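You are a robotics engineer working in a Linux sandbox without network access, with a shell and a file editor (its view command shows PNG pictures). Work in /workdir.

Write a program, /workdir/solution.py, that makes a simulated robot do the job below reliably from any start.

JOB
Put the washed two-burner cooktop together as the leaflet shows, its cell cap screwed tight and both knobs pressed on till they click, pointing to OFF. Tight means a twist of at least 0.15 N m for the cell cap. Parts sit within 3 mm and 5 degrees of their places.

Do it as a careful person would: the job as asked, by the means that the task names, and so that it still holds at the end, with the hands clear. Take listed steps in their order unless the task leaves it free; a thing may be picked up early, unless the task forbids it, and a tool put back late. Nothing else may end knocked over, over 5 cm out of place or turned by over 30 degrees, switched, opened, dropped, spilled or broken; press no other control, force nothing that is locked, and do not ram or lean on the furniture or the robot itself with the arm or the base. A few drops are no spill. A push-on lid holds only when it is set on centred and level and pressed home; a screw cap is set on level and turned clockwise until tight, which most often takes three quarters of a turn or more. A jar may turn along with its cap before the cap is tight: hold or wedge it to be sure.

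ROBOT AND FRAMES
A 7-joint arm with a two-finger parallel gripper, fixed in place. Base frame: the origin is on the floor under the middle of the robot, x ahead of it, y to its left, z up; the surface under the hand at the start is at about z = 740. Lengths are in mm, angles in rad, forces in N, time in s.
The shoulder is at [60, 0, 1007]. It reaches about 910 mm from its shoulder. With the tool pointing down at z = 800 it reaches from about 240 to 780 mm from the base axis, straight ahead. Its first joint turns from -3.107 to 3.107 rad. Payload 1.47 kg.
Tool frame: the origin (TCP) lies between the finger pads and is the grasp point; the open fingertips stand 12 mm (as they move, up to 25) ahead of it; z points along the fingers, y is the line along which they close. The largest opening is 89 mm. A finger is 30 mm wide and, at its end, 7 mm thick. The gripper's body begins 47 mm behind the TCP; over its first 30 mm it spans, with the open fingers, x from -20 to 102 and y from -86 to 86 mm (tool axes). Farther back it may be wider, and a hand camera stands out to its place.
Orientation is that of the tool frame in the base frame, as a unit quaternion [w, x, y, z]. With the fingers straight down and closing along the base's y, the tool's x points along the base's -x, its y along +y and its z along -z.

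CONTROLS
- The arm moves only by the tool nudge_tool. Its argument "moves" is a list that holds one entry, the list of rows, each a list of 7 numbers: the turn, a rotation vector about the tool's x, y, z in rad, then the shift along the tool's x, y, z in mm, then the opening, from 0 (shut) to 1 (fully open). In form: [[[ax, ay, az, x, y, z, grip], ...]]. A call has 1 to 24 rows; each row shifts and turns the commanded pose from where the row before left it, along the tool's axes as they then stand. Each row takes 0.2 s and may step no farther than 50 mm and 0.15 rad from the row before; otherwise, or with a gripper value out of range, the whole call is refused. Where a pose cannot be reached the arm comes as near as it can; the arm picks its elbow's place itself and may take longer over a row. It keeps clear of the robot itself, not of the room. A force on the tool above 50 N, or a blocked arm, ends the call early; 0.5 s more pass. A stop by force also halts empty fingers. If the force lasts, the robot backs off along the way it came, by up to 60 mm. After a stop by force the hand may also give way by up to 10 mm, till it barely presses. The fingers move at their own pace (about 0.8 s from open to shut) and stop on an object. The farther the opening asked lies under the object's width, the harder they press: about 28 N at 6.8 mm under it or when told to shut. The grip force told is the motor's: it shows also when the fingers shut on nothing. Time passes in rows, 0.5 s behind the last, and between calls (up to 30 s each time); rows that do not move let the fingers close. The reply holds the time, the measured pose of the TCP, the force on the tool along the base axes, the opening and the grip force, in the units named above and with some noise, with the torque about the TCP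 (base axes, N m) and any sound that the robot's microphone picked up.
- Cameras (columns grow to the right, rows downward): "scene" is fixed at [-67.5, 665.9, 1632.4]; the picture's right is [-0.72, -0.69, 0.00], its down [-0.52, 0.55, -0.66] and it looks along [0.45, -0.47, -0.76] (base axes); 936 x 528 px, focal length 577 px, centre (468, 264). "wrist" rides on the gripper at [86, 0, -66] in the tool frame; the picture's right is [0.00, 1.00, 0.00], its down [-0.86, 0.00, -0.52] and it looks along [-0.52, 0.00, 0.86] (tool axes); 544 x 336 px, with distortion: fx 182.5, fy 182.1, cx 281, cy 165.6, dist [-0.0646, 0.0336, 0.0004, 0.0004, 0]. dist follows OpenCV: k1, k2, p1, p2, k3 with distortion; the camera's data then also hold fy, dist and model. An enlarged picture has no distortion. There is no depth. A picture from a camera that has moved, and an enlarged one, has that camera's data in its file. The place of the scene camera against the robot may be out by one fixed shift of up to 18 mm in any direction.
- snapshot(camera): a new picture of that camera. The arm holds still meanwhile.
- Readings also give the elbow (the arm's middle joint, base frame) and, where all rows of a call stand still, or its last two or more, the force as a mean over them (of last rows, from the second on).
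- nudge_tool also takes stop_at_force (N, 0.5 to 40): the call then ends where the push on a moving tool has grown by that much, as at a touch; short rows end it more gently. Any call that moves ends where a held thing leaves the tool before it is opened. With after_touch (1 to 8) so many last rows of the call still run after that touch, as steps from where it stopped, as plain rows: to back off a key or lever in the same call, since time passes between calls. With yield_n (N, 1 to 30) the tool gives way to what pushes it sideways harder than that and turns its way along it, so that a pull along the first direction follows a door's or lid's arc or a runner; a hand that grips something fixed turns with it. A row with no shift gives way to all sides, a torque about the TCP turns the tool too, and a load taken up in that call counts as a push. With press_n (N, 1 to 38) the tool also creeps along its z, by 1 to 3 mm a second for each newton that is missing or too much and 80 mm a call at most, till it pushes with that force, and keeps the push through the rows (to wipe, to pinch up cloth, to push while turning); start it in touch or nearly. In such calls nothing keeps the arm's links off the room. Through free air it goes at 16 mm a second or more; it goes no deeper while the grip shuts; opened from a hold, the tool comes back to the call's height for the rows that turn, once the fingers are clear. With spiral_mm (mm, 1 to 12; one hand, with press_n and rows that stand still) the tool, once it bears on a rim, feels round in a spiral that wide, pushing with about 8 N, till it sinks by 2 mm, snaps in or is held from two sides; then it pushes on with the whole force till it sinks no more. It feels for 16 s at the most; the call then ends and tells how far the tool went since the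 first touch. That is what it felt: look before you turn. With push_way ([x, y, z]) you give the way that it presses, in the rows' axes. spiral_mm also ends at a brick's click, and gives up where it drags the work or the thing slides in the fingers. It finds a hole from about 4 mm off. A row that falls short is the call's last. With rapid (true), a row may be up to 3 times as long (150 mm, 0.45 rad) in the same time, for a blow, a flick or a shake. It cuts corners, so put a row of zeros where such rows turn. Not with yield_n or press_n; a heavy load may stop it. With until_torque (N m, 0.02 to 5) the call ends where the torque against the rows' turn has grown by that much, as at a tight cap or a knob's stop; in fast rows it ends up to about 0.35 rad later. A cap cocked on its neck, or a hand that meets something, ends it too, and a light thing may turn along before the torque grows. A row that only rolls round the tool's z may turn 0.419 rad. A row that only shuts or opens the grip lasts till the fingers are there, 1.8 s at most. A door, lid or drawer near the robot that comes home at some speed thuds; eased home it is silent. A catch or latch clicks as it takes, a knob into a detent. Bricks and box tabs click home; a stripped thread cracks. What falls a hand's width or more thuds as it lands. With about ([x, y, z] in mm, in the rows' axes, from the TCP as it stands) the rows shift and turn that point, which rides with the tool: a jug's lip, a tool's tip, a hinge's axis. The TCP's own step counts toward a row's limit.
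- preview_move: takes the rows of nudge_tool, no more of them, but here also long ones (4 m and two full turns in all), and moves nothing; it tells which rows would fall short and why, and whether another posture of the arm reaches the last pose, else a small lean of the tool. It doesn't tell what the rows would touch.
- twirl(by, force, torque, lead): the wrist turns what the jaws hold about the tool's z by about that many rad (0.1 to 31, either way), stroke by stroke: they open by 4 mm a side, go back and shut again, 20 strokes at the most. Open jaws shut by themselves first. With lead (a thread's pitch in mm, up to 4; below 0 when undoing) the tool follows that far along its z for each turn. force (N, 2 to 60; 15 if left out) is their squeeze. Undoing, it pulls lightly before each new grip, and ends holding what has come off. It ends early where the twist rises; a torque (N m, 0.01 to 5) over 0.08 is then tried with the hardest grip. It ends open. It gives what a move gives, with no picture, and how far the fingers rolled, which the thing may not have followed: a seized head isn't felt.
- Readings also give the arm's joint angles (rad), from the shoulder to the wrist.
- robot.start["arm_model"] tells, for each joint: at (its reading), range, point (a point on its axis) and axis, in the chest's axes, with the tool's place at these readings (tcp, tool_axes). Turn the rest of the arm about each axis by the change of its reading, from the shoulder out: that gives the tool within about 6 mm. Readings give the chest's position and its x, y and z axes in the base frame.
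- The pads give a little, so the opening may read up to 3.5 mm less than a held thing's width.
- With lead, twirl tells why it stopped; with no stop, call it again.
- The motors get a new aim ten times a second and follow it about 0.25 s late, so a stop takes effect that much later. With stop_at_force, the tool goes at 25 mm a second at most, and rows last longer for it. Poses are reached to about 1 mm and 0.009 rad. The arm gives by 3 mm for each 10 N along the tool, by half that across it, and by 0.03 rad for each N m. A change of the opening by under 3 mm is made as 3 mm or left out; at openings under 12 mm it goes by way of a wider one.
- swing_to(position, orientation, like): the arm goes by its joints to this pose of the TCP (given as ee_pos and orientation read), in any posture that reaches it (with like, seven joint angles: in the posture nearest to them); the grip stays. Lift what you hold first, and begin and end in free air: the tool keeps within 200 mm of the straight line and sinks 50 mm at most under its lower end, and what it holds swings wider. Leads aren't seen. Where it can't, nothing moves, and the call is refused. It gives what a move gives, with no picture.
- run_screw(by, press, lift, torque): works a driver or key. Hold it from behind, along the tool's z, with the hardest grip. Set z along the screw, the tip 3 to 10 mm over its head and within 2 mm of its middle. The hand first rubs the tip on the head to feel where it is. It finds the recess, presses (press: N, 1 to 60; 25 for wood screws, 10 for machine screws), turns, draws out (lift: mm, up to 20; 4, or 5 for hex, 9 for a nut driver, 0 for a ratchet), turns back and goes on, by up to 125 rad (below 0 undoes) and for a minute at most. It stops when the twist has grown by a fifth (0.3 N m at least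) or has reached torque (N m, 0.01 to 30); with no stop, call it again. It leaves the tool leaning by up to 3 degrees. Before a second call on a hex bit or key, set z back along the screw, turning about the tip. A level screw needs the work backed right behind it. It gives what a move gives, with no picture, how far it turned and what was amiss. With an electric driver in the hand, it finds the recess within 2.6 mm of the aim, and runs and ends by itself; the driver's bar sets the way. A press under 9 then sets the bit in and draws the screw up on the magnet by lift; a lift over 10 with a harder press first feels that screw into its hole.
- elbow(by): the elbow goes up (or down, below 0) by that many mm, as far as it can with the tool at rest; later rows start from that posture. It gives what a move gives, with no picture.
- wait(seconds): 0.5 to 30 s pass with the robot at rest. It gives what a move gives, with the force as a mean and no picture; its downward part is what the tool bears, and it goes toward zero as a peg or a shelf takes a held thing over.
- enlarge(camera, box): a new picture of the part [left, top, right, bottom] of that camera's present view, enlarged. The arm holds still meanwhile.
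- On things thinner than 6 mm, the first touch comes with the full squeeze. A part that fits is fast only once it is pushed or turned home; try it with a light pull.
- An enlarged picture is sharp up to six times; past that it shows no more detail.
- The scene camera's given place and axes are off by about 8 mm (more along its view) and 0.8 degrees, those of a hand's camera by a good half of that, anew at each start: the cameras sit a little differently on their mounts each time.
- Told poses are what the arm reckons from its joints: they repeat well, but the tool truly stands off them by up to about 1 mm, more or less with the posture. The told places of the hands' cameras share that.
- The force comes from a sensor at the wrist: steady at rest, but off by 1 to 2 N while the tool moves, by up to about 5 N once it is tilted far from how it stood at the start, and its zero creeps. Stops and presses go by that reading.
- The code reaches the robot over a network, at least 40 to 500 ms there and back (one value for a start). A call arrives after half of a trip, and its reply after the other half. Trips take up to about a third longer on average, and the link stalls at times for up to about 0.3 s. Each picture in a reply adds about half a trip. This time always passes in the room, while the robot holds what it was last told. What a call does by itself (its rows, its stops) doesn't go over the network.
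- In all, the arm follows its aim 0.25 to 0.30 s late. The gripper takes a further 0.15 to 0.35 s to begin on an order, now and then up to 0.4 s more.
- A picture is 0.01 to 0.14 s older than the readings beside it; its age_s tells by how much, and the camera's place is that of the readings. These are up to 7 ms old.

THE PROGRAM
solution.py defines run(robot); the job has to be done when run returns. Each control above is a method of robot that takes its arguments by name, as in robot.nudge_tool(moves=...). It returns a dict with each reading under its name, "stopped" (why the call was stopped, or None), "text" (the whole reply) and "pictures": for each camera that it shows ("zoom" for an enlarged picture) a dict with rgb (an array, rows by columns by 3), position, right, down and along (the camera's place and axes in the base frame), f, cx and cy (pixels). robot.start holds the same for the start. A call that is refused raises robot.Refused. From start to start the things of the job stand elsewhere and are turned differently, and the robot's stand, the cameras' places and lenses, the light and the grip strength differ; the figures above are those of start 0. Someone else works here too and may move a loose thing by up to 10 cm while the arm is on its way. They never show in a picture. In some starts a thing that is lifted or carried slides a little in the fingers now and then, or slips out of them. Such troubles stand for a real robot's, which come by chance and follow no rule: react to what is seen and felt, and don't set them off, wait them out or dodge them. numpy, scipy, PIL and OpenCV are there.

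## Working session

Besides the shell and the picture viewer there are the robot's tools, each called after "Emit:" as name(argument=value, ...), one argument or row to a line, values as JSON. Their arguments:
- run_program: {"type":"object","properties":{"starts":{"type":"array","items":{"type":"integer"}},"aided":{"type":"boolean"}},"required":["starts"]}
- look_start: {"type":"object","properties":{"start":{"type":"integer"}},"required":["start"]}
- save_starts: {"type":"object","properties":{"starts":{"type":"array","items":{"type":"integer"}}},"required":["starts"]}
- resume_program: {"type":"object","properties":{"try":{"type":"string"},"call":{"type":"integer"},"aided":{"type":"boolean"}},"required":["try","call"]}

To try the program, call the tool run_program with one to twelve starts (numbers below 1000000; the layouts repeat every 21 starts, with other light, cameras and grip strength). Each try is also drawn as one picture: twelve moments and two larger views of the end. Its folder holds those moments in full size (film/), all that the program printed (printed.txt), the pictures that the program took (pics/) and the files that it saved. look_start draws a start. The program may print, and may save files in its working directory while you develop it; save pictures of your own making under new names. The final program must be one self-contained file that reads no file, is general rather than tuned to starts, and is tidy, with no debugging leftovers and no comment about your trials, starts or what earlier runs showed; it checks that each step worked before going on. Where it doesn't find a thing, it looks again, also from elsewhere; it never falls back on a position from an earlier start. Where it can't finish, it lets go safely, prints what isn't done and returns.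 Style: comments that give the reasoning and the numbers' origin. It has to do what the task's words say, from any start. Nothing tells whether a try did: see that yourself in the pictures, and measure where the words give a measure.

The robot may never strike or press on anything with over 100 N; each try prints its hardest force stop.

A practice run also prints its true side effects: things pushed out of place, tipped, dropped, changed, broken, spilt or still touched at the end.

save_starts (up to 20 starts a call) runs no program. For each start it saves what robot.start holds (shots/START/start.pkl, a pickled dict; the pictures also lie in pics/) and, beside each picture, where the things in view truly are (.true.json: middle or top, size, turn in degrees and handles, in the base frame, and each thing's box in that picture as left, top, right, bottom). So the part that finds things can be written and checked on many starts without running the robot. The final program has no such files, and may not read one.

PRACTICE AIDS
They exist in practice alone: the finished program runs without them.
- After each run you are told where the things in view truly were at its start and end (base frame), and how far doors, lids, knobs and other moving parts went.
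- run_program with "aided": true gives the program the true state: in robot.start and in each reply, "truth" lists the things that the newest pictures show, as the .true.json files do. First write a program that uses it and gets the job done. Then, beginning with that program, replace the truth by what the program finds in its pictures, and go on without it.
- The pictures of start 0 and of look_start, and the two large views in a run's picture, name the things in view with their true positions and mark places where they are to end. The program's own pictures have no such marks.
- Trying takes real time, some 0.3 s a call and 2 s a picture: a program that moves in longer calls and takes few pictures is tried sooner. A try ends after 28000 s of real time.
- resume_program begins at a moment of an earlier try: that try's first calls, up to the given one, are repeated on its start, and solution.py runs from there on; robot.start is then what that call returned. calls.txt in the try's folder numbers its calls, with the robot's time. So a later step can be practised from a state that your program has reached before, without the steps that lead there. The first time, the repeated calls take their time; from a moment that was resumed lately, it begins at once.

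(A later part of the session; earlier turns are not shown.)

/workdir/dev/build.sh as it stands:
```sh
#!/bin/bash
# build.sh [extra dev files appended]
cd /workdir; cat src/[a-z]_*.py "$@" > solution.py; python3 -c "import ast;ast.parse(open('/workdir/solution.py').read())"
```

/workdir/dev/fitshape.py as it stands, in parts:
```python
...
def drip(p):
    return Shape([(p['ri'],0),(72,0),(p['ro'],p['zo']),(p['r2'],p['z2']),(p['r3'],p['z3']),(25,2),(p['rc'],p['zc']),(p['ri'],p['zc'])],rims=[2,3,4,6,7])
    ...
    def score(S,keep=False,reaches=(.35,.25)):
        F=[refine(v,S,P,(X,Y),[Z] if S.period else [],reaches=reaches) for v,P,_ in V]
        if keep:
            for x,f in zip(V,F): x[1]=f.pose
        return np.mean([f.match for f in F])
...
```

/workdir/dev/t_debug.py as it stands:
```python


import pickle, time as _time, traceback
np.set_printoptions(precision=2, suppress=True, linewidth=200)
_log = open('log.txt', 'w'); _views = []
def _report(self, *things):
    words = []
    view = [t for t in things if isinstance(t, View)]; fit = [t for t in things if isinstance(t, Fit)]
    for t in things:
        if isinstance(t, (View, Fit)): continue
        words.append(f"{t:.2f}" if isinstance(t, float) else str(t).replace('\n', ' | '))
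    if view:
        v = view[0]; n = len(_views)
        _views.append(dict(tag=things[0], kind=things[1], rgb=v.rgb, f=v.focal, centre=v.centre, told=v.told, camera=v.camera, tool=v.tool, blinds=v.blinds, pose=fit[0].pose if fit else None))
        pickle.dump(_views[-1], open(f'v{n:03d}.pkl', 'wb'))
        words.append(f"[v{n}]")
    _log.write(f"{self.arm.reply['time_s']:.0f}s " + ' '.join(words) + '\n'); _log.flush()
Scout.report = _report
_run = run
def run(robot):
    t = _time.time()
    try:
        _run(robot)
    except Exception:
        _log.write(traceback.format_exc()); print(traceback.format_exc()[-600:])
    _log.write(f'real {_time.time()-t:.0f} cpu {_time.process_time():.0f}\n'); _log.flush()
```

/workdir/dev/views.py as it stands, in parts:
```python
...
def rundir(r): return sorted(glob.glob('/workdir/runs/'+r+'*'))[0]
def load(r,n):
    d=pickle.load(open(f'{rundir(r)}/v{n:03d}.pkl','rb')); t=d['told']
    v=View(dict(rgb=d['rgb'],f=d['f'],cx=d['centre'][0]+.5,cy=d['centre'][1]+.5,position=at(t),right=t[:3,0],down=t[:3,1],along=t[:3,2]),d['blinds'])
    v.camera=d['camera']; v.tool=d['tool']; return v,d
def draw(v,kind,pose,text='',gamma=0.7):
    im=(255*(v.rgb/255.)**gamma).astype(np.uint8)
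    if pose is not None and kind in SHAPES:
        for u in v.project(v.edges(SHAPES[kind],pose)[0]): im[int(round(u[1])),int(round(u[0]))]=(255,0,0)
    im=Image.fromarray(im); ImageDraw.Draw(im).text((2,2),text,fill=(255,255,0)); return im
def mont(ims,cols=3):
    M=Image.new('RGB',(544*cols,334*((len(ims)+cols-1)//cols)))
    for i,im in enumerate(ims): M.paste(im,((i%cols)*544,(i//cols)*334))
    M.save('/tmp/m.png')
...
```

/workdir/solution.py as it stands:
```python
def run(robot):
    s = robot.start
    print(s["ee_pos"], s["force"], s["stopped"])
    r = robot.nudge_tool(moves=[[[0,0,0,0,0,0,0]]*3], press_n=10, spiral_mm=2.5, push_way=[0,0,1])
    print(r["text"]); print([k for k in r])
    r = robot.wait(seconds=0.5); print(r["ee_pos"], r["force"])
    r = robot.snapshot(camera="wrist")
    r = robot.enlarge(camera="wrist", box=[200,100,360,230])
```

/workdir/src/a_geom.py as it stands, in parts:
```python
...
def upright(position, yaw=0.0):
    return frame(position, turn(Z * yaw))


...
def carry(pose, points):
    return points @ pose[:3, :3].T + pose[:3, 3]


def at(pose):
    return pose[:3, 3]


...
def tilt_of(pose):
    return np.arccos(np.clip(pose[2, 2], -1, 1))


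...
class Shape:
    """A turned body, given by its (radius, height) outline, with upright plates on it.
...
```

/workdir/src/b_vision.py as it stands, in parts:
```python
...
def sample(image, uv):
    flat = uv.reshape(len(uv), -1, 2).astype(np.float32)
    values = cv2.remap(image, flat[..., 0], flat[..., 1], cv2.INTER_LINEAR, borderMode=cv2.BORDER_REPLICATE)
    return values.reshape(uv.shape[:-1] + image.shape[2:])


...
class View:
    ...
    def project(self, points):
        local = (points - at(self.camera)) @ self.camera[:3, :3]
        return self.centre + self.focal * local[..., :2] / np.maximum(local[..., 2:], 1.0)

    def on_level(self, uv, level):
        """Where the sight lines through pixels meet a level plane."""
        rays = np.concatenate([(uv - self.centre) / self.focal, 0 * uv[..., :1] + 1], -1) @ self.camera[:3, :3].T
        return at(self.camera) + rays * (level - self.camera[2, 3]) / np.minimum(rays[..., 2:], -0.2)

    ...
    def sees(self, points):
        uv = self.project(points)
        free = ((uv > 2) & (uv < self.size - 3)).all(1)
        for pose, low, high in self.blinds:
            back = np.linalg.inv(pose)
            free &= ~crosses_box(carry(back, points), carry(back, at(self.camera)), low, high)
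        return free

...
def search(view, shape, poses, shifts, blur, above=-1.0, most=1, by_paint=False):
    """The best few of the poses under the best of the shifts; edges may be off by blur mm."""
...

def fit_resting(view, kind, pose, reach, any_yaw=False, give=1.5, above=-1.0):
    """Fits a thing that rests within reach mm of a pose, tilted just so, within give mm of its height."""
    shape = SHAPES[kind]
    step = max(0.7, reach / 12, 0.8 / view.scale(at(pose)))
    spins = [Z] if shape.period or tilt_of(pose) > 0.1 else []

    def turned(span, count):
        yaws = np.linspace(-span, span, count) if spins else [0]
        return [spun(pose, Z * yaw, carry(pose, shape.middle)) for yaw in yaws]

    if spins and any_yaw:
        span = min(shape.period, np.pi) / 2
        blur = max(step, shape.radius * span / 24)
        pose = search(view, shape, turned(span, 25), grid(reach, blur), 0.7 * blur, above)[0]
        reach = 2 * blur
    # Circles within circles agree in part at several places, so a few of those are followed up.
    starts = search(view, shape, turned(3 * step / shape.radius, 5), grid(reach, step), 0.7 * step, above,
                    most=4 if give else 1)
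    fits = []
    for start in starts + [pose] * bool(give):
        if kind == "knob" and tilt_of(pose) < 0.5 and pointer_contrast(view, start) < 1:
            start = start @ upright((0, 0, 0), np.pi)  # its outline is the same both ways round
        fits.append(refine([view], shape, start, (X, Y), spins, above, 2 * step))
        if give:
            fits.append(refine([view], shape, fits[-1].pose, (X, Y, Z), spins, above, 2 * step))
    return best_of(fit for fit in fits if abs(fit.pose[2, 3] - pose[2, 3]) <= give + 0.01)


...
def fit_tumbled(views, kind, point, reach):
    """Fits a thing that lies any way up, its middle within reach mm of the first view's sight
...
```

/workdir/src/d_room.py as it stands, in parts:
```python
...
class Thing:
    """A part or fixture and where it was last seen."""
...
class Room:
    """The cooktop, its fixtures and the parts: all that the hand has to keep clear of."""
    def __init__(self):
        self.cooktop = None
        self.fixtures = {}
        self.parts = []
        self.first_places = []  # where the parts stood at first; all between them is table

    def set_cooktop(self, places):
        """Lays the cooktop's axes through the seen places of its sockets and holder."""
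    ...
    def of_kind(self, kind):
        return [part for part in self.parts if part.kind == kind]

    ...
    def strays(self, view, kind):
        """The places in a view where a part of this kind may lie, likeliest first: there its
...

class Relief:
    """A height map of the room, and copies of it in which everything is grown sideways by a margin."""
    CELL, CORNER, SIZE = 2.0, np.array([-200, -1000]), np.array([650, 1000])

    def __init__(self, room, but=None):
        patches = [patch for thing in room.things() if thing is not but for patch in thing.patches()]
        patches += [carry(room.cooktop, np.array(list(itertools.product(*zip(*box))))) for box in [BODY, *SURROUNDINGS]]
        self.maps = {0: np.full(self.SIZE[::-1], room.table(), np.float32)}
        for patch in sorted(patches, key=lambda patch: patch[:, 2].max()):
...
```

View /tmp/m.png

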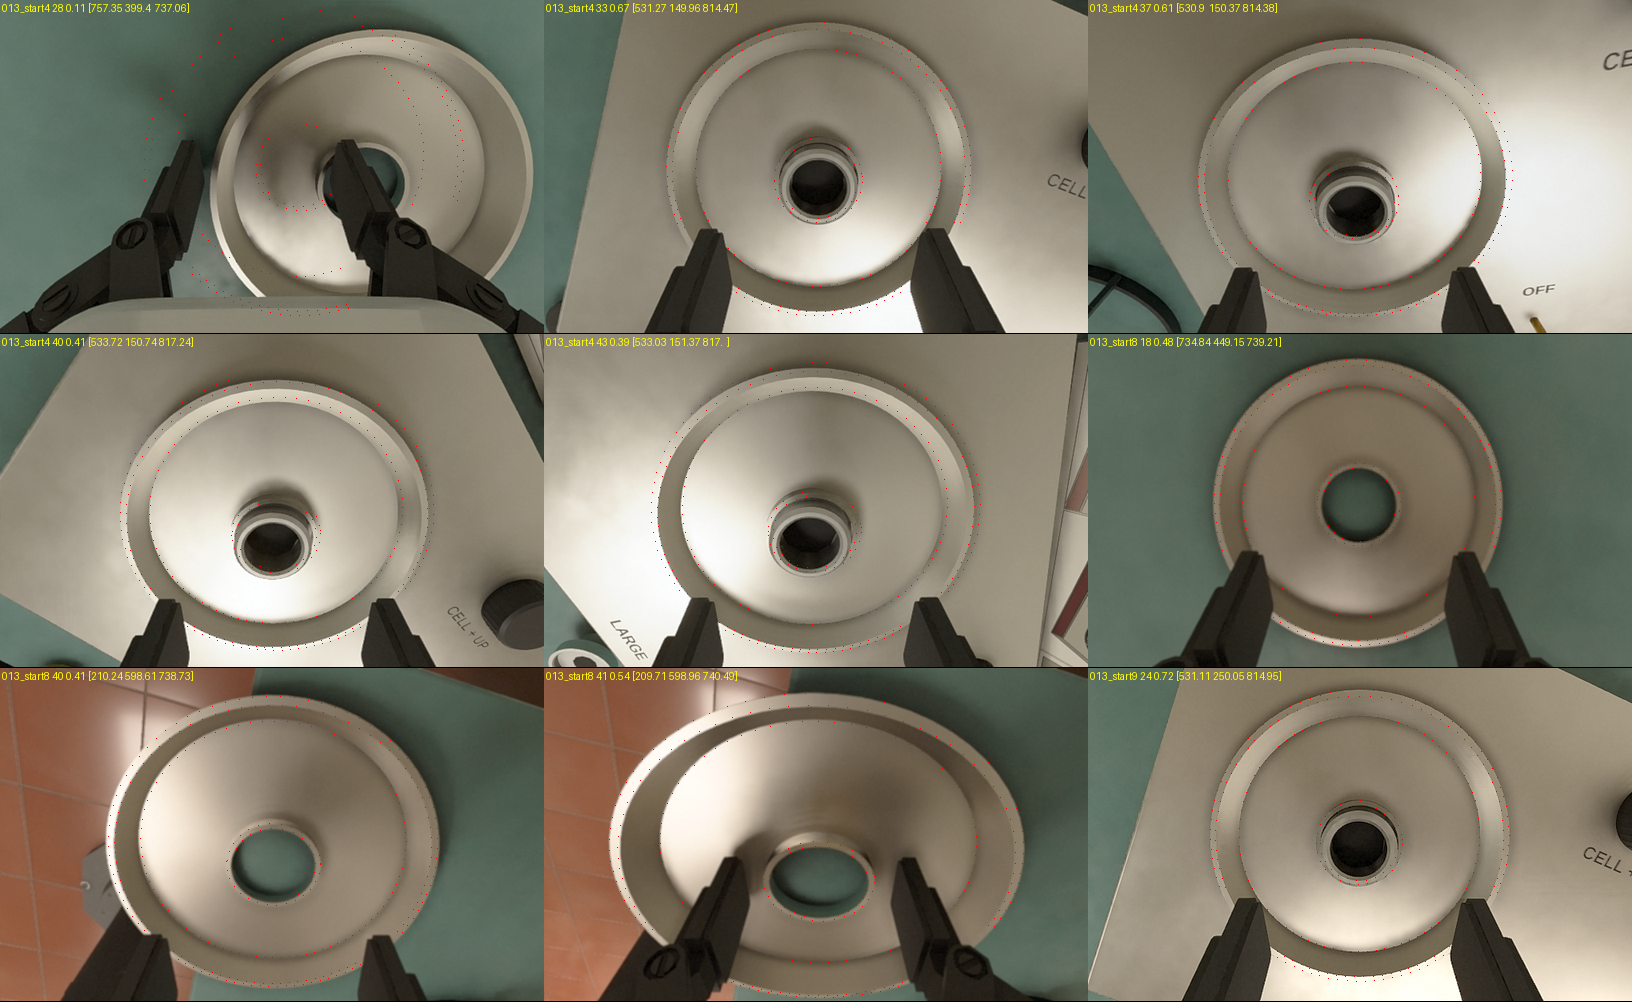

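```bash
cd /workdir && python3 - <<'E'
import json,glob
t=json.load(open(glob.glob('shots/0/pics/*scene*.true.json')[0]))
print(str(t)[:1500])
E
cat > /tmp/t.py <<'E'
exec(open('/workdir/dev/views.py').read().split("if __name__")[0])
L=[]
for rd in sorted(glob.glob('/workdir/runs/01[23]*')):
    r=rd.split('/')[-1]
    for f in sorted(glob.glob(rd+'/v*.pkl')):
        d=pickle.load(open(f,'rb'))
        if d['tag']=='measure' and d['kind']=='drip ring':
            v,d=load(r,int(f[-7:-4]))
            P=d['pose'].copy(); z0=740 if P[2,3]<780 else 815
            P[2,3]=z0-0.3
            fit=fit_resting(v,'drip ring',P,6,give=0)
            if fit.match>0.35: L.append((r,f[-7:-4],v,fit.pose,fit.match))
print(len(L))
pickle.dump([(r,n,p,m) for r,n,v,p,m in L],open('/tmp/drip.pkl','wb'))
rs=np.arange(18,84,0.2); zs=np.arange(-3,21,0.2)
H=np.zeros((len(zs),len(rs)))
a=np.linspace(0,2*np.pi,90,endpoint=False)
for r,n,v,P,m in L:
    for i,z in enumerate(zs):
        pts=np.stack([rs[:,None]*np.cos(a),rs[:,None]*np.sin(a),0*rs[:,None]+0*a+z],-1)
        tang=np.stack([-np.sin(a),np.cos(a),0*a],-1)
        pts=carry(P,pts); uv=v.project(pts); al=v.project(pts+0.1*tang@P[:3,:3].T)-uv; al/=np.linalg.norm(al,axis=-1,keepdims=True)
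        nn=al[...,::-1]*[1,-1]
        g=np.linalg.norm(sample(v.log,uv+0.6*nn)-sample(v.log,uv-0.6*nn),axis=-1)
        g=g/(g+12*v.grain)
        ok=v.sees(pts.reshape(-1,3)).reshape(g.shape)
        H[i]+=(g*ok).sum(1)/np.maximum(ok.sum(1),1)
H/=len(L)
from scipy.ndimage import maximum_filter
pk=(H==maximum_filter(H,7))&(H>0.15)
for i,j in zip(*np.nonzero(pk)): print(round(rs[j],1),round(zs[i],1),round(H[i,j],2))
im=cv2.applyColorMap((255*H[::-1]/H.max()).astype(np.uint8),cv2.COLORMAP_JET)
cv2.imwrite('/tmp/m.png',cv2.resize(im,None,fx=4,fy=4,interpolation=cv2.INTER_NEAREST))
print(np.round([m for *_,m in L],2))
E
python3 /tmp/t.py
```

```text
{'time_s': 0.0, 'things': [{'name': 'drip ring', 'centre': [729.0, 406.0, 748.0], 'size': [160.0, 160.0, 16.0], 'yaw': -65.0, 'tilt': 0, 'foot_top_z': [740.0, 756.0], 'box': [233, 244, 317, 308]}, {'name': 'large burner cup', 'centre': [366.0, -81.0, 756.0], 'size': [56.0, 56.0, 32.0], 'yaw': -90.0, 'tilt': 0, 'foot_top_z': [740.0, 772.0], 'box': [561, 224, 589, 249]}, {'name': 'large flame ring', 'centre': [313.0, 101.0, 748.0], 'size': [60.0, 60.0, 17.0], 'yaw': 168.0, 'tilt': 0, 'foot_top_z': [740.0, 757.0], 'box': [521, 292, 553, 320]}, {'name': 'large flame cover', 'centre': [317.0, -269.0, 747.0], 'size': [58.0, 58.0, 15.0], 'yaw': 58.0, 'tilt': 0, 'foot_top_z': [740.0, 755.0], 'box': [630, 198, 657, 219]}, {'name': 'pot stand', 'centre': [418.0, 418.0, 773.0], 'size': [174.0, 174.0, 66.0], 'yaw': -59.0, 'tilt': 0, 'foot_top_z': [740.0, 806.0], 'box': [312, 318, 423, 427]}, {'name': 'drip ring', 'centre': [733.0, -421.0, 748.0], 'size': [160.0, 160.0, 16.0], 'yaw': -4.0, 'tilt': 0, 'foot_top_z': [740.0, 756.0], 'box': [512, 85, 572, 123]}, {'name': 'small burner cup', 'centre': [297.0, -8.0, 756.0], 'size': [44.0, 44.0, 32.0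], 'yaw': -62.0, 'tilt': 0, 'foot_top_z': [740.0, 772.0], 'box': [568, 263, 592, 286]}, {'name': 'small flame ring', 'centre': [336.0, -155.0, 748.0], 'size': [48.0, 48.0, 17.0], 'yaw': 164.0, 'tilt': 0, 'foot_top_z': [740.0, 757.0], 'box': [594, 221, 618, 240]}, {'name': 'small flame cover', 'centre': [352.0, 215.0, 747.0], 'size': [46.0, 46.0, 15.0
99
21.6 -2.4 0.3
20.8 0.2 0.42
19.6 0.8 0.43
70.0 1.8 0.54
22.0 2.2 0.48
21.8 8.6 0.71
76.6 17.0 0.56
80.0 17.0 0.63
19.0 19.6 0.32
27.4 20.8 0.19
[0.56 0.64 0.56 0.47 0.59 0.4  0.41 0.36 0.35 0.37 0.37 0.38 0.36 0.66 0.6  0.6  0.67 0.56 0.58 0.62 0.56 0.57 0.68 0.61 0.6  0.64 0.51 0.62 0.56 0.5  0.57 0.6  0.5  0.61 0.68 0.51 0.61 0.64 0.56
 0.51 0.58 0.47 0.58 0.44 0.42 0.5  0.43 0.42 0.44 0.44 0.38 0.48 0.38 0.35 0.38 0.6  0.54 0.65 0.62 0.55 0.57 0.7  0.76 0.57 0.66 0.63 0.6  0.7  0.62 0.61 0.45 0.57 0.67 0.58 0.6  0.56 0.4  0.56
 0.49 0.51 0.44 0.52 0.55 0.49 0.51 0.59 0.46 0.58 0.53 0.52 0.44 0.56 0.56 0.61 0.7  0.68 0.7  0.71 0.65]
```

View /tmp/m.png

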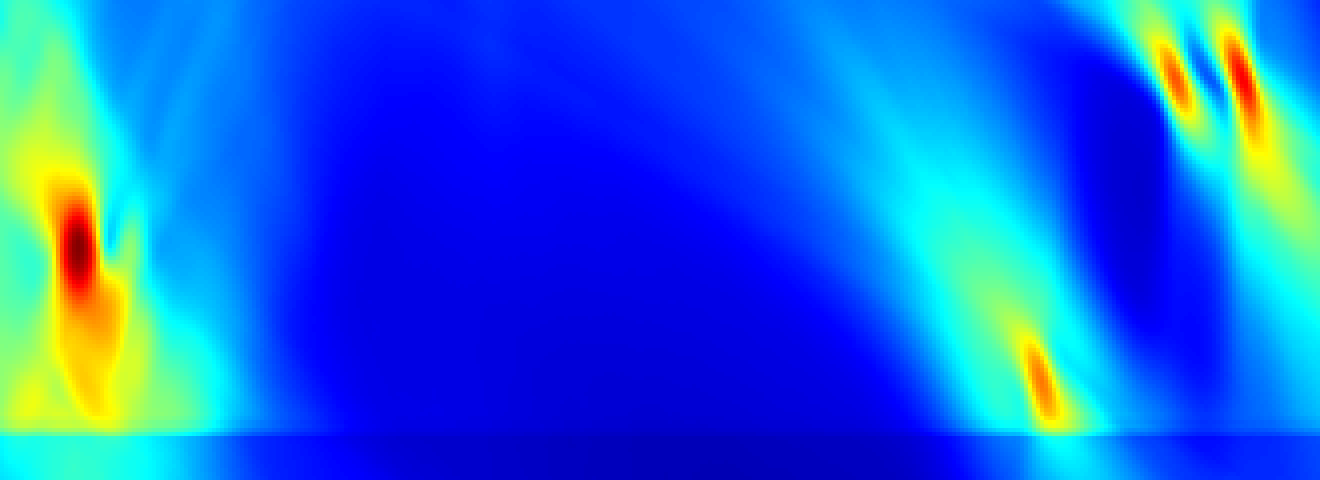

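```bash
cd /workdir && cat > /tmp/t.py <<'E'
exec(open('/workdir/dev/views.py').read().split("if __name__")[0])
from scipy.ndimage import maximum_filter
L=[[r,n,load(r,int(n))[0],p,m] for r,n,p,m in pickle.load(open('/tmp/drip.pkl','rb'))]
def heat():
    out=[]
    for rs,zs in ((np.arange(19,28,0.1),np.arange(-2,12,0.2)),(np.arange(66,83,0.1),np.arange(-2,20,0.2))):
        H=np.zeros((len(zs),len(rs)))
        a=np.linspace(0,2*np.pi,60,endpoint=False)
        for r,n,v,P,m in L:
            if m<0.5 or P[2,3]>780: continue
            for i,z in enumerate(zs):
                pts=np.stack([rs[:,None]*np.cos(a),rs[:,None]*np.sin(a),0*rs[:,None]+0*a+z],-1)
                tang=np.stack([-np.sin(a),np.cos(a),0*a],-1)
                pts=carry(P,pts); uv=v.project(pts); al=v.project(pts+0.1*tang@P[:3,:3].T)-uv; al/=np.linalg.norm(al,axis=-1,keepdims=True)
                nn=al[...,::-1]*[1,-1]
                g=np.linalg.norm(sample(v.log,uv+0.6*nn)-sample(v.log,uv-0.6*nn),axis=-1)
                g=g/(g+12*v.grain)
                ok=v.sees(pts.reshape(-1,3)).reshape(g.shape)
                H[i]+=(g*ok).sum(1)/np.maximum(ok.sum(1),1)
        H/=H.max()
        pk=(H==maximum_filter(H,7))&(H>0.3)
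        for i,j in zip(*np.nonzero(pk)): print(round(rs[j],1),round(zs[i],1),round(H[i,j],2))
for name,o,rims in [('old',[(21.8, 0), (72, 0), (80, 16), (77, 16.3), (69.6, 2), (25, 2), (24.3, 7.5), (21.8, 7.5)],[2,3,4,6,7]),
   ('new',[(21.8, 0), (72, 0), (80, 16), (76.6, 16), (70, 1.5), (25, 1.5), (24.5, 8), (21.8, 8)],[2,3,4,6,7]),
   ('new no collar',[(21.8, 0), (72, 0), (80, 16), (76.6, 16), (70, 1.5), (25, 1.5), (24.5, 8), (21.8, 8)],[2,3,4,7])]:
    SHAPES['drip ring']=Shape(o,{0:STEEL},rims=rims,under=[0,1])
    for l in L:
        P=l[3].copy(); P[2,3]=740 if P[2,3]<780 else 815
        f=fit_resting(l[2],'drip ring',P,6,give=3); l[3],l[4]=f.pose,f.match
    m=np.array([l[4] for l in L]); dz=np.array([l[3][2,3]-(740 if l[3][2,3]<780 else 815) for l in L])
    print(name,np.percentile(m,[0,10,50,90]),np.percentile(dz,[0,10,50,90,100]))
    if name=='new': heat()
E
python3 /tmp/t.py
```

```text
old [0.53 0.59 0.64 0.72] [-0.62 -0.09  0.32  1.25  1.7 ]
new [0.61 0.68 0.76 0.81] [-0.12  0.21  0.57  1.48  1.79]
21.3 -2.0 0.55
19.3 -0.6 0.55
22.2 0.8 0.64
21.7 7.6 1.0
24.5 7.6 0.47
69.9 1.2 0.72
76.6 16.0 0.78
80.0 16.2 1.0
new no collar [0.66 0.7  0.79 0.85] [-0.11  0.22  0.59  1.49  1.81]
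```

```bash
cd /workdir && python3 - <<'E'
import re
s=open('src/a_geom.py').read()
s=s.replace("[(21.8, 0), (72, 0), (80, 16), (77, 16.3), (69.6, 2), (25, 2), (24.3, 7.5), (21.8, 7.5)]","[(21.7, 0), (72, 0), (80, 16.3), (76.6, 16.3), (70, 1.5), (25, 1.5), (24.5, 8), (21.7, 8)]")
open('src/a_geom.py','w').write(s)
E
cat > /tmp/t.py <<'E'
exec(open('/workdir/dev/views.py').read().split("if __name__")[0])
T={}
for rd in sorted(glob.glob('/workdir/runs/01[23]*')):
    r=rd.split('/')[-1]
    for f in sorted(glob.glob(rd+'/v*.pkl')):
        d=pickle.load(open(f,'rb'))
        if d['tag']=='measure' and d['pose'][2,3]<745:
            v,d=load(r,int(f[-7:-4])); P=d['pose'].copy(); P[2,3]=740
            fit=fit_resting(v,d['kind'],P,6,give=3)
            if fit.match>0.4: T.setdefault(d['kind'],[]).append((fit.match,fit.pose[2,3]-740,np.linalg.norm(at(v.camera)-at(P))))
for k,x in T.items(): x=np.array(x); print(k,len(x),np.percentile(x[:,0],[0,10,50]),np.percentile(x[:,1],[0,10,50,90,100]))
E
python3 /tmp/t.py
```

```text
cell 35 [0.74 0.77 0.82] [-0.61 -0.23  0.    0.81  1.12]
cap 32 [0.73 0.74 0.82] [-0.8  -0.57 -0.04  0.77  1.03]
drip ring 76 [0.69 0.74 0.82] [-0.32 -0.    0.49  1.43  1.61]
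large cup 24 [0.68 0.76 0.81] [-0.58 -0.35 -0.14  0.27  0.45]
small cup 20 [0.77 0.79 0.84] [-0.33 -0.26 -0.08  0.43  0.7 ]
large ring 21 [0.8  0.81 0.86] [-1.   -0.48 -0.04  0.48  0.52]
small ring 20 [0.84 0.85 0.88] [-0.35 -0.27  0.04  0.39  0.76]
large cover 20 [0.79 0.8  0.86] [-0.78 -0.59 -0.12  0.34  0.66]
small cover 20 [0.78 0.81 0.86] [-0.69 -0.56 -0.1   0.29  0.54]
pot stand 47 [0.6  0.63 0.68] [-0.79 -0.6  -0.11  0.56  0.88]
knob 48 [0.68 0.73 0.79] [-0.84 -0.59 -0.14  0.5   0.87]
```

```bash
cd /workdir && sed -i 's/any_yaw=False, give=1.5, above/any_yaw=False, give=2.0, above/' src/b_vision.py && for r in 013_start6 013_start7 013_start8; do echo == $r; grep -E "calibration|survey|TROUBLE| scan " runs/$r/log.txt | cut -c1-130 | awk '{print}' | sed -n '1p;11,22p'; grep survey runs/$r/log.txt; done
```

```text
== 013_start6
55s calibration [ 1.29 -1.21  7.87 -0.23 -0.67 -0.34] [565.55  -0.14 815.19] -0.01 11 0.15 0.98 [-0.6   0.51  0.44] [ 86.36   0.06
96s survey [('pot stand', array([ 386.8, -451.2])), ('pot stand', array([391.3, 430.1])), ('drip ring', array([669.5, 468.3])), ('
122s TROUBLE the arm was stopped on its way (stopped in row 14: the held thing left the tool; the commanded pose is now the measur
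129s scan - [660.   297.03 832.87] 0 0.75 [('drip ring', array([669., 469.]), 0.59)] [133.0, 38.1, 1292.9] [v11]
137s scan - [660.   297.03 832.87] 2.70 0.75 [] [307.1, 78.0, 1153.0] [v12]
142s scan - [660.   297.03 832.87] 1.40 0.60 [('drip ring', array([670., 466.]), 0.43)] [286.0, 48.8, 1193.9] [v13]
150s scan - [660.   297.03 832.87] -1.40 1.00 [('drip ring', array([668., 470.]), 0.53), ('large cup', array([337., -63.]), 0.41),
160s scan - [ 330.    0. 1007.] 2.70 1.00 [('cap', array([310.,  49.]), 0.46), ('large cup', array([337., -65.]), 0.57), ('small c
164s scan - [ 312.4   212.59 1007.  ] 2.70 1.00 [('cap', array([309.,  45.]), 0.45), ('large cup', array([337., -63.]), 0.51), ('s
167s scan - [ 236.58  531.43 1007.  ] 2.70 1.00 [('cap', array([354., 273.]), 0.49), ('large ring', array([355., 156.]), 0.63), ('
170s scan - [ 521.99  525.9  1007.  ] 2.70 1.00 [('knob', array([397., 616.]), 0.57)] [173.1, 234.1, 1153.0] [v18]
172s scan - [ 691.86  345.19 1007.  ] 2.70 1.00 [('knob', array([397., 617.]), 0.55)] [174.2, 234.1, 1151.0] [v19]
96s survey [('pot stand', array([ 386.8, -451.2])), ('pot stand', array([391.3, 430.1])), ('drip ring', array([669.5, 468.3])), ('drip ring', array([ 697.7, -490.3])), ('large cup', array([335.5, -64.9])), ('large ring', array([354.8, 153.7])), ('small cup', array([308. ,  47.9])), ('small ring', array([ 351.6, -162. ])), ('large cover', array([ 291. , -275.2])), ('cap', array([ 433.6, -616.8])), ('small cover', array([354.4, 271.2])), ('knob', array([ 549.6, -412.9])), ('knob', array([396.1, 615.2])), ('cell', array([468.5, 625.7]))]
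== 013_start7
50s calibration [-5.64 -0.52 -1.15 -0.21  0.97  0.18] [514.9    0.16 815.17] 0.07 11 0.14 0.97 [0.99 0.53 1.22] [ 86.53   0.05 -65
90s survey [('pot stand', array([ 317.2, -433.7])), ('pot stand', array([349.7, 437.1])), ('drip ring', array([ 693., -434.])), ('
282s TROUBLE the drip ring is not between the fingers ['chest axes: [[1.0, 0.0, 0.0001], [0.0, 1.0, -0.0001], [-0.0001, 0.0001, 1.
289s TROUBLE the drip ring is not where it was ['chest axes: [[1.0, 0.0, 0.0], [0.0, 1.0, 0.0], [0.0, 0.0, 1.0]]'] [ 685.  -420.5 
295s scan - [ 692.32 -433.51  739.62] 0 1.00 [('drip ring', array([ 620., -499.]), 0.67), ('small cover', array([ 539., -346.]), 0
580s TROUBLE the pot stand has left the fingers ['chest axes: [[1.0, 0.0, 0.0001], [0.0, 1.0, 0.0], [-0.0001, 0.0, 1.0]]'] [ 574.6
588s scan - [ 533.17 -152.93  854.28] 0 1.00 [] [-95.0, -135.0, 1223.1] [v60]
595s scan - [ 533.17 -152.93  854.28] 2.70 1.00 [('pot stand', array([529., 150.]), 0.52)] [262.0, -155.1, 1160.8] [v61]
600s scan - [ 533.17 -152.93  854.28] 1.40 0.60 [] [42.0, -271.1, 1128.1] [v62]
608s scan - [ 533.17 -152.93  854.28] -1.40 1.00 [('knob', array([ 538., -349.]), 0.53)] [108.0, -9.0, 1301.1] [v63]
618s scan - [ 330.    0. 1007.] 2.70 1.00 [('pot stand', array([529., 150.]), 0.55)] [124.0, 9.1, 1297.8] [v64]
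622s scan - [ 312.4   212.59 1007.  ] 2.70 1.00 [('pot stand', array([529., 151.]), 0.46), ('pot stand', array([529., 151.]), 0.46
626s scan - [ 236.58  531.43 1007.  ] 2.70 1.00 [] [124.9, 213.1, 1204.1] [v66]
90s survey [('pot stand', array([ 317.2, -433.7])), ('pot stand', array([349.7, 437.1])), ('drip ring', array([ 693., -434.])), ('drip ring', array([731. , 411.4])), ('large cup', array([ 281.3, -144.7])), ('large ring', array([298.6, 180.6])), ('small cup', array([324. ,  86.4])), ('small ring', array([298.7,  -2.9])), ('large cover', array([ 270.9, -260.6])), ('cap', array([ 303.1, -642.7])), ('small cover', array([269.2, 272.6])), ('cell', array([322.9, 600.4])), ('knob', array([534.5, 481.5])), ('knob', array([ 537.7, -350.1]))]
== 013_start8
51s calibration [ 2.2  -1.85 -6.91  0.31  1.11 -0.51] [515.56  -0.27 815.04] -0.06 11 0.10 1.11 [0.54 0.64 1.54] [ 86.41  -0.09 -6
88s survey [('pot stand', array([378.3, 439.1])), ('pot stand', array([ 350.8, -456.2])), ('drip ring', array([ 596.7, -535.3])), 
260s TROUBLE the drip ring is not to be seen on its seat ['chest axes: [[1.0, 0.0, 0.0], [0.0, 1.0, 0.0], [0.0, 0.0, 1.0]]'] [503.
339s TROUBLE the drip ring does not go into its seat ['chest axes: [[1.0, 0.0, 0.0], [0.0, 1.0, 0.0], [0.0, 0.0, 1.0]]'] [537.9 14
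428s TROUBLE the drip ring does not go into its seat ['chest axes: [[1.0, 0.0, 0.0], [0.0, 1.0, 0.0], [0.0, 0.0, 1.0]]'] [531.7 14
463s TROUBLE the arm was stopped on its way (stopped in row 11: the held thing left the tool; the commanded pose is now the measur
469s scan - [348.92 507.26 835.63] 0 1.00 [('small cover', array([524., 629.]), 0.42), ('pot stand', array([379., 439.]), 0.5)] [-
476s scan - [348.92 507.26 835.63] 2.70 1.00 [('drip ring', array([300., 549.]), 0.41), ('small cover', array([313., 237.]), 0.58)
481s scan - [348.92 507.26 835.63] 1.40 0.60 [('drip ring', array([302., 545.]), 0.4), ('knob', array([526., 632.]), 0.64)] [189.0
488s scan - [348.92 507.26 835.63] -1.40 1.00 [('drip ring', array([297., 545.]), 0.44), ('small cup', array([290.,  75.]), 0.4), 
496s scan - [ 330.    0. 1007.] 2.70 1.00 [('large cup', array([306., -20.]), 0.52), ('small cup', array([291.,  74.]), 0.55), ('l
504s TROUBLE the drip ring is not where it was ['chest axes: [[1.0, 0.0, 0.0], [0.0, 1.0, 0.0], [0.0, 0.0, 1.0]]'] [530.4 151.2 91
510s scan - [529.56 151.09 816.04] 0 1.00 [] [-65.0, -90.1, 1262.0] [v48]
88s survey [('pot stand', array([378.3, 439.1])), ('pot stand', array([ 350.8, -456.2])), ('drip ring', array([ 596.7, -535.3])), ('drip ring', array([735.9, 448.7])), ('large ring', array([223.9, 156.6])), ('large cup', array([304.7, -20.3])), ('small ring', array([ 280.3, -127.3])), ('small cup', array([290.3,  73.2])), ('large cover', array([ 306.1, -271.4])), ('cap', array([ 250.6, -639.8])), ('small cover', array([313.2, 233.9])), ('knob', array([ 409.6, -622.4])), ('knob', array([525.4, 631.6])), ('cell', array([209.5, 598.1]))]
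```

```bash
cd /workdir && cat > dev/straytest.py <<'E'
exec(open('/workdir/dev/views.py').read().split("if __name__")[0])
import re,time
def room_of(r):
    L=open(rundir(r)+'/log.txt').read()
    m=re.search(r'calibration \[.*?\] \[(.*?)\] (\S+)',L); c=upright([float(x) for x in m.group(1).split()],float(m.group(2))/100)
    room=Room(); room.set_cooktop({n:carry(c,np.array(p,float)) for n,p in FIXTURES.items()})
    array=np.array
    for k,p in eval(re.search(r'survey (.*)',L).group(1),{'array':np.array}): room.parts.append(Thing(k,upright([*p,740])))
    room.first_places=[at(p.pose) for p in room.parts]
    return room
ims=[]
for r,kind,near,ns in [('013_start6','cell',(468,625),range(11,15)),('013_start7','pot stand',(317,-433),range(60,64)),('013_start8','drip ring',(209,598),range(42,46))]:
    room=room_of(r)
    lost=min(room.of_kind(kind),key=lambda p:np.linalg.norm(at(p.pose)[:2]-near)); room.parts.remove(lost)
    for n in ns:
        v,d=load(r,n); t=time.time()
        pl=room.strays(v,kind); t1=time.time()
        fits=[fit_tumbled([v],kind,p,0.6*SHAPES[kind].radius+6) for p in pl]
        print(r,n,[(p.round().tolist(),round(tilt_of(f.pose),1),round(f.match,2),round(f.evidence)) for p,f in zip(pl,fits)],round(t1-t,1),round(time.time()-t1,1))
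        im=draw(v,kind,max(fits,key=lambda f:f.evidence).pose if fits else None,f'{r} {n}')
        for i,p in enumerate(pl):
            u=v.project(p); ImageDraw.Draw(im).text(tuple(u),str(i),fill=(255,0,255))
        ims.append(im)
mont(ims,4)
E
python3 dev/straytest.py
```

```text
013_start6 11 [([636.0, 363.0, 770.0], np.float64(1.7), np.float64(0.53), 46), ([669.0, 358.0, 770.0], np.float64(2.5), np.float64(0.47), 12), ([612.0, 387.0, 770.0], np.float64(1.7), np.float64(0.19), -24), ([605.0, 349.0, 770.0], np.float64(1.6), np.float64(0.16), -7)] 0.1 6.3
013_start6 12 [([628.0, 356.0, 770.0], np.float64(2.5), np.float64(0.41), 8), ([662.0, 356.0, 770.0], np.float64(2.6), np.float64(0.37), 6), ([597.0, 344.0, 770.0], np.float64(1.7), np.float64(0.09), -28), ([644.0, 326.0, 770.0], np.float64(2.8), np.float64(0.08), -49)] 0.1 6.2
013_start6 13 [([636.0, 365.0, 770.0], np.float64(1.7), np.float64(0.59), 67), ([669.0, 360.0, 770.0], np.float64(2.6), np.float64(0.44), 9), ([605.0, 377.0, 770.0], np.float64(1.6), np.float64(0.15), -17), ([610.0, 344.0, 770.0], np.float64(1.6), np.float64(0.09), -31)] 0.1 6.3
013_start6 14 [([641.0, 365.0, 770.0], np.float64(1.5), np.float64(0.52), 51), ([676.0, 361.0, 770.0], np.float64(2.6), np.float64(0.5), 17), ([607.0, 371.0, 770.0], np.float64(0.3), np.float64(0.26), 4), ([622.0, 334.0, 770.0], np.float64(1.9), np.float64(0.14), -14)] 0.1 5.3
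013_start7 60 [([544.0, -217.0, 853.0], np.float64(0.3), np.float64(0.63), 541), ([569.0, -86.0, 853.0], np.float64(0.4), np.float64(0.18), -263), ([567.0, 47.0, 853.0], np.float64(0.8), np.float64(0.22), -67), ([442.0, -130.0, 853.0], np.float64(0.7), np.float64(0.12), -340)] 0.1 47.6
013_start7 61 [([550.0, -200.0, 853.0], np.float64(0.3), np.float64(0.6), 370), ([553.0, 96.0, 853.0], np.float64(0.0), np.float64(0.52), 184), ([662.0, -308.0, 778.0], np.float64(0.3), np.float64(0.22), -96), ([504.0, -99.0, 853.0], np.float64(0.1), np.float64(0.21), -213)] 0.1 54.5
013_start7 62 [([539.0, -149.0, 853.0], np.float64(0.9), np.float64(0.1), -153), ([602.0, -46.0, 853.0], np.float64(1.1), np.float64(0.2), -39), ([434.0, -210.0, 853.0], np.float64(1.2), np.float64(0.0), 0), ([553.0, -350.0, 778.0], np.float64(0.8), np.float64(0.39), 12)] 0.1 34.7
013_start7 63 [([575.0, -224.0, 853.0], np.float64(0.6), np.float64(0.21), -223), ([513.0, -133.0, 853.0], np.float64(0.6), np.float64(0.22), -183), ([142.0, -77.0, 778.0], np.float64(0.9), np.float64(0.41), 55), ([538.0, -357.0, 778.0], np.float64(1.1), np.float64(0.14), -36)] 0.2 43.8
013_start8 42 [([293.0, 548.0, 753.0], np.float64(0.1), np.float64(0.68), 568), ([193.0, 609.0, 753.0], np.float64(1.2), np.float64(0.17), -132), ([229.0, 449.0, 753.0], np.float64(1.2), np.float64(0.08), -112), ([408.0, 525.0, 753.0], np.float64(1.2), np.float64(0.14), -227)] 0.1 6.8
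013_start8 43 [([295.0, 539.0, 753.0], np.float64(0.2), np.float64(0.49), 216), ([504.0, 186.0, 828.0], np.float64(0.0), np.float64(0.48), 109), ([166.0, 368.0, 753.0], np.float64(1.2), np.float64(0.23), -111), ([179.0, 563.0, 753.0], np.float64(1.2), np.float64(0.36), 5)] 0.1 5.5
013_start8 44 [([295.0, 544.0, 753.0], np.float64(0.1), np.float64(0.7), 597), ([242.0, 441.0, 753.0], np.float64(1.2), np.float64(0.15), -217), ([209.0, 621.0, 753.0], np.float64(1.2), np.float64(0.21), -154), ([380.0, 622.0, 753.0], np.float64(1.2), np.float64(0.18), -257)] 0.1 6.1
013_start8 45 [([286.0, 554.0, 753.0], np.float64(0.1), np.float64(0.52), 284), ([490.0, 172.0, 828.0], np.float64(0.0), np.float64(0.53), 106), ([185.0, 614.0, 753.0], np.float64(1.2), np.float64(0.35), -1), ([99.0, 76.0, 753.0], np.float64(1.2), np.float64(0.26), -29)] 0.1 5.7
```

View /tmp/m.png

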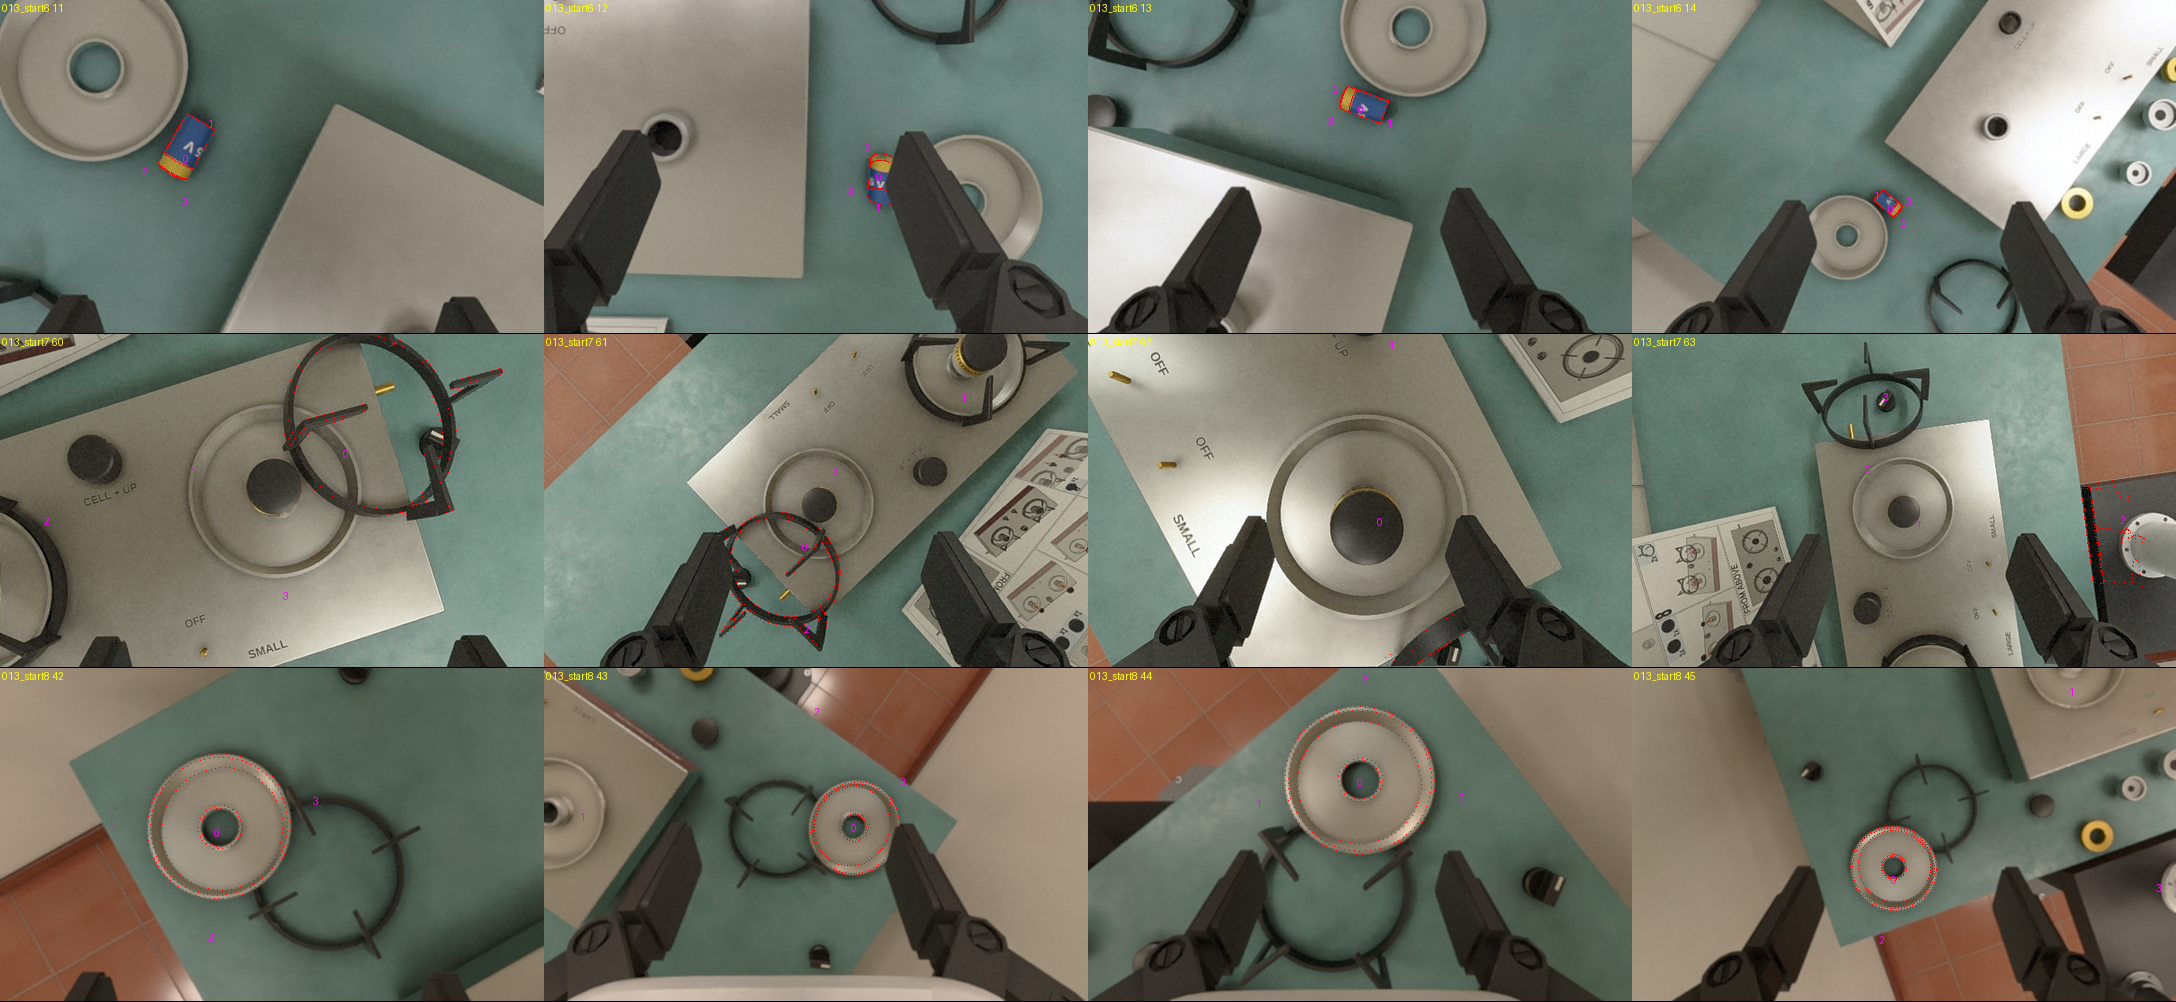

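```bash
cd /workdir && python3 - <<'E'
s=open('src/d_room.py').read()
old=s[s.index("        places = []\n        while len(places) < 4"):s.index("class Relief")]
new='''        peaks = np.argwhere((score > 1.5) & (score == cv2.dilate(score, np.ones((int(size) | 1,) * 2))))
        return [view.on_level(np.array([col, row], float), ground[row // step, col // step, 2] + shape.height / 2)
                for row, col in sorted(peaks, key=lambda peak: -score[tuple(peak)])[:4]]


'''
s=s.replace(old,new)
open('src/d_room.py','w').write(s)
E
python3 dev/straytest.py | sed 's/np.float64//g'; dev/build.sh dev/t_debug.py
```

```text
013_start6 11 [([636.0, 363.0, 770.0], (1.7), (0.53), 46)] 0.1 1.5
013_start6 12 [([628.0, 356.0, 770.0], (2.5), (0.41), 8)] 0.1 1.5
013_start6 13 [([636.0, 365.0, 770.0], (1.7), (0.59), 67)] 0.1 1.2
013_start6 14 [([641.0, 365.0, 770.0], (1.5), (0.52), 51)] 0.1 1.4
013_start7 60 [([544.0, -217.0, 853.0], (0.3), (0.63), 541)] 0.1 10.1
013_start7 61 [([550.0, -200.0, 853.0], (0.3), (0.6), 370), ([553.0, 96.0, 853.0], (0.0), (0.52), 184)] 0.1 21.3
013_start7 62 [([539.0, -149.0, 853.0], (0.9), (0.1), -153)] 0.1 10.1
013_start7 63 [([575.0, -224.0, 853.0], (0.6), (0.21), -223), ([142.0, -77.0, 778.0], (0.9), (0.41), 55), ([581.0, 11.0, 853.0], (1.2), (0.37), 12)] 0.1 28.6
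013_start8 42 [([293.0, 548.0, 753.0], (0.1), (0.68), 568)] 0.1 1.5
013_start8 43 [([295.0, 539.0, 753.0], (0.2), (0.49), 216), ([504.0, 186.0, 828.0], (0.0), (0.48), 109), ([166.0, 368.0, 753.0], (1.2), (0.23), -111), ([478.0, 697.0, 753.0], (0.9), (0.66), 309)] 0.1 5.0
013_start8 44 [([295.0, 544.0, 753.0], (0.1), (0.7), 597)] 0.1 1.6
013_start8 45 [([286.0, 554.0, 753.0], (0.1), (0.52), 284), ([490.0, 172.0, 828.0], (0.0), (0.53), 106), ([99.0, 76.0, 753.0], (1.2), (0.26), -29), ([157.0, 231.0, 753.0], (1.2), (0.24), 17)] 0.1 4.5
```

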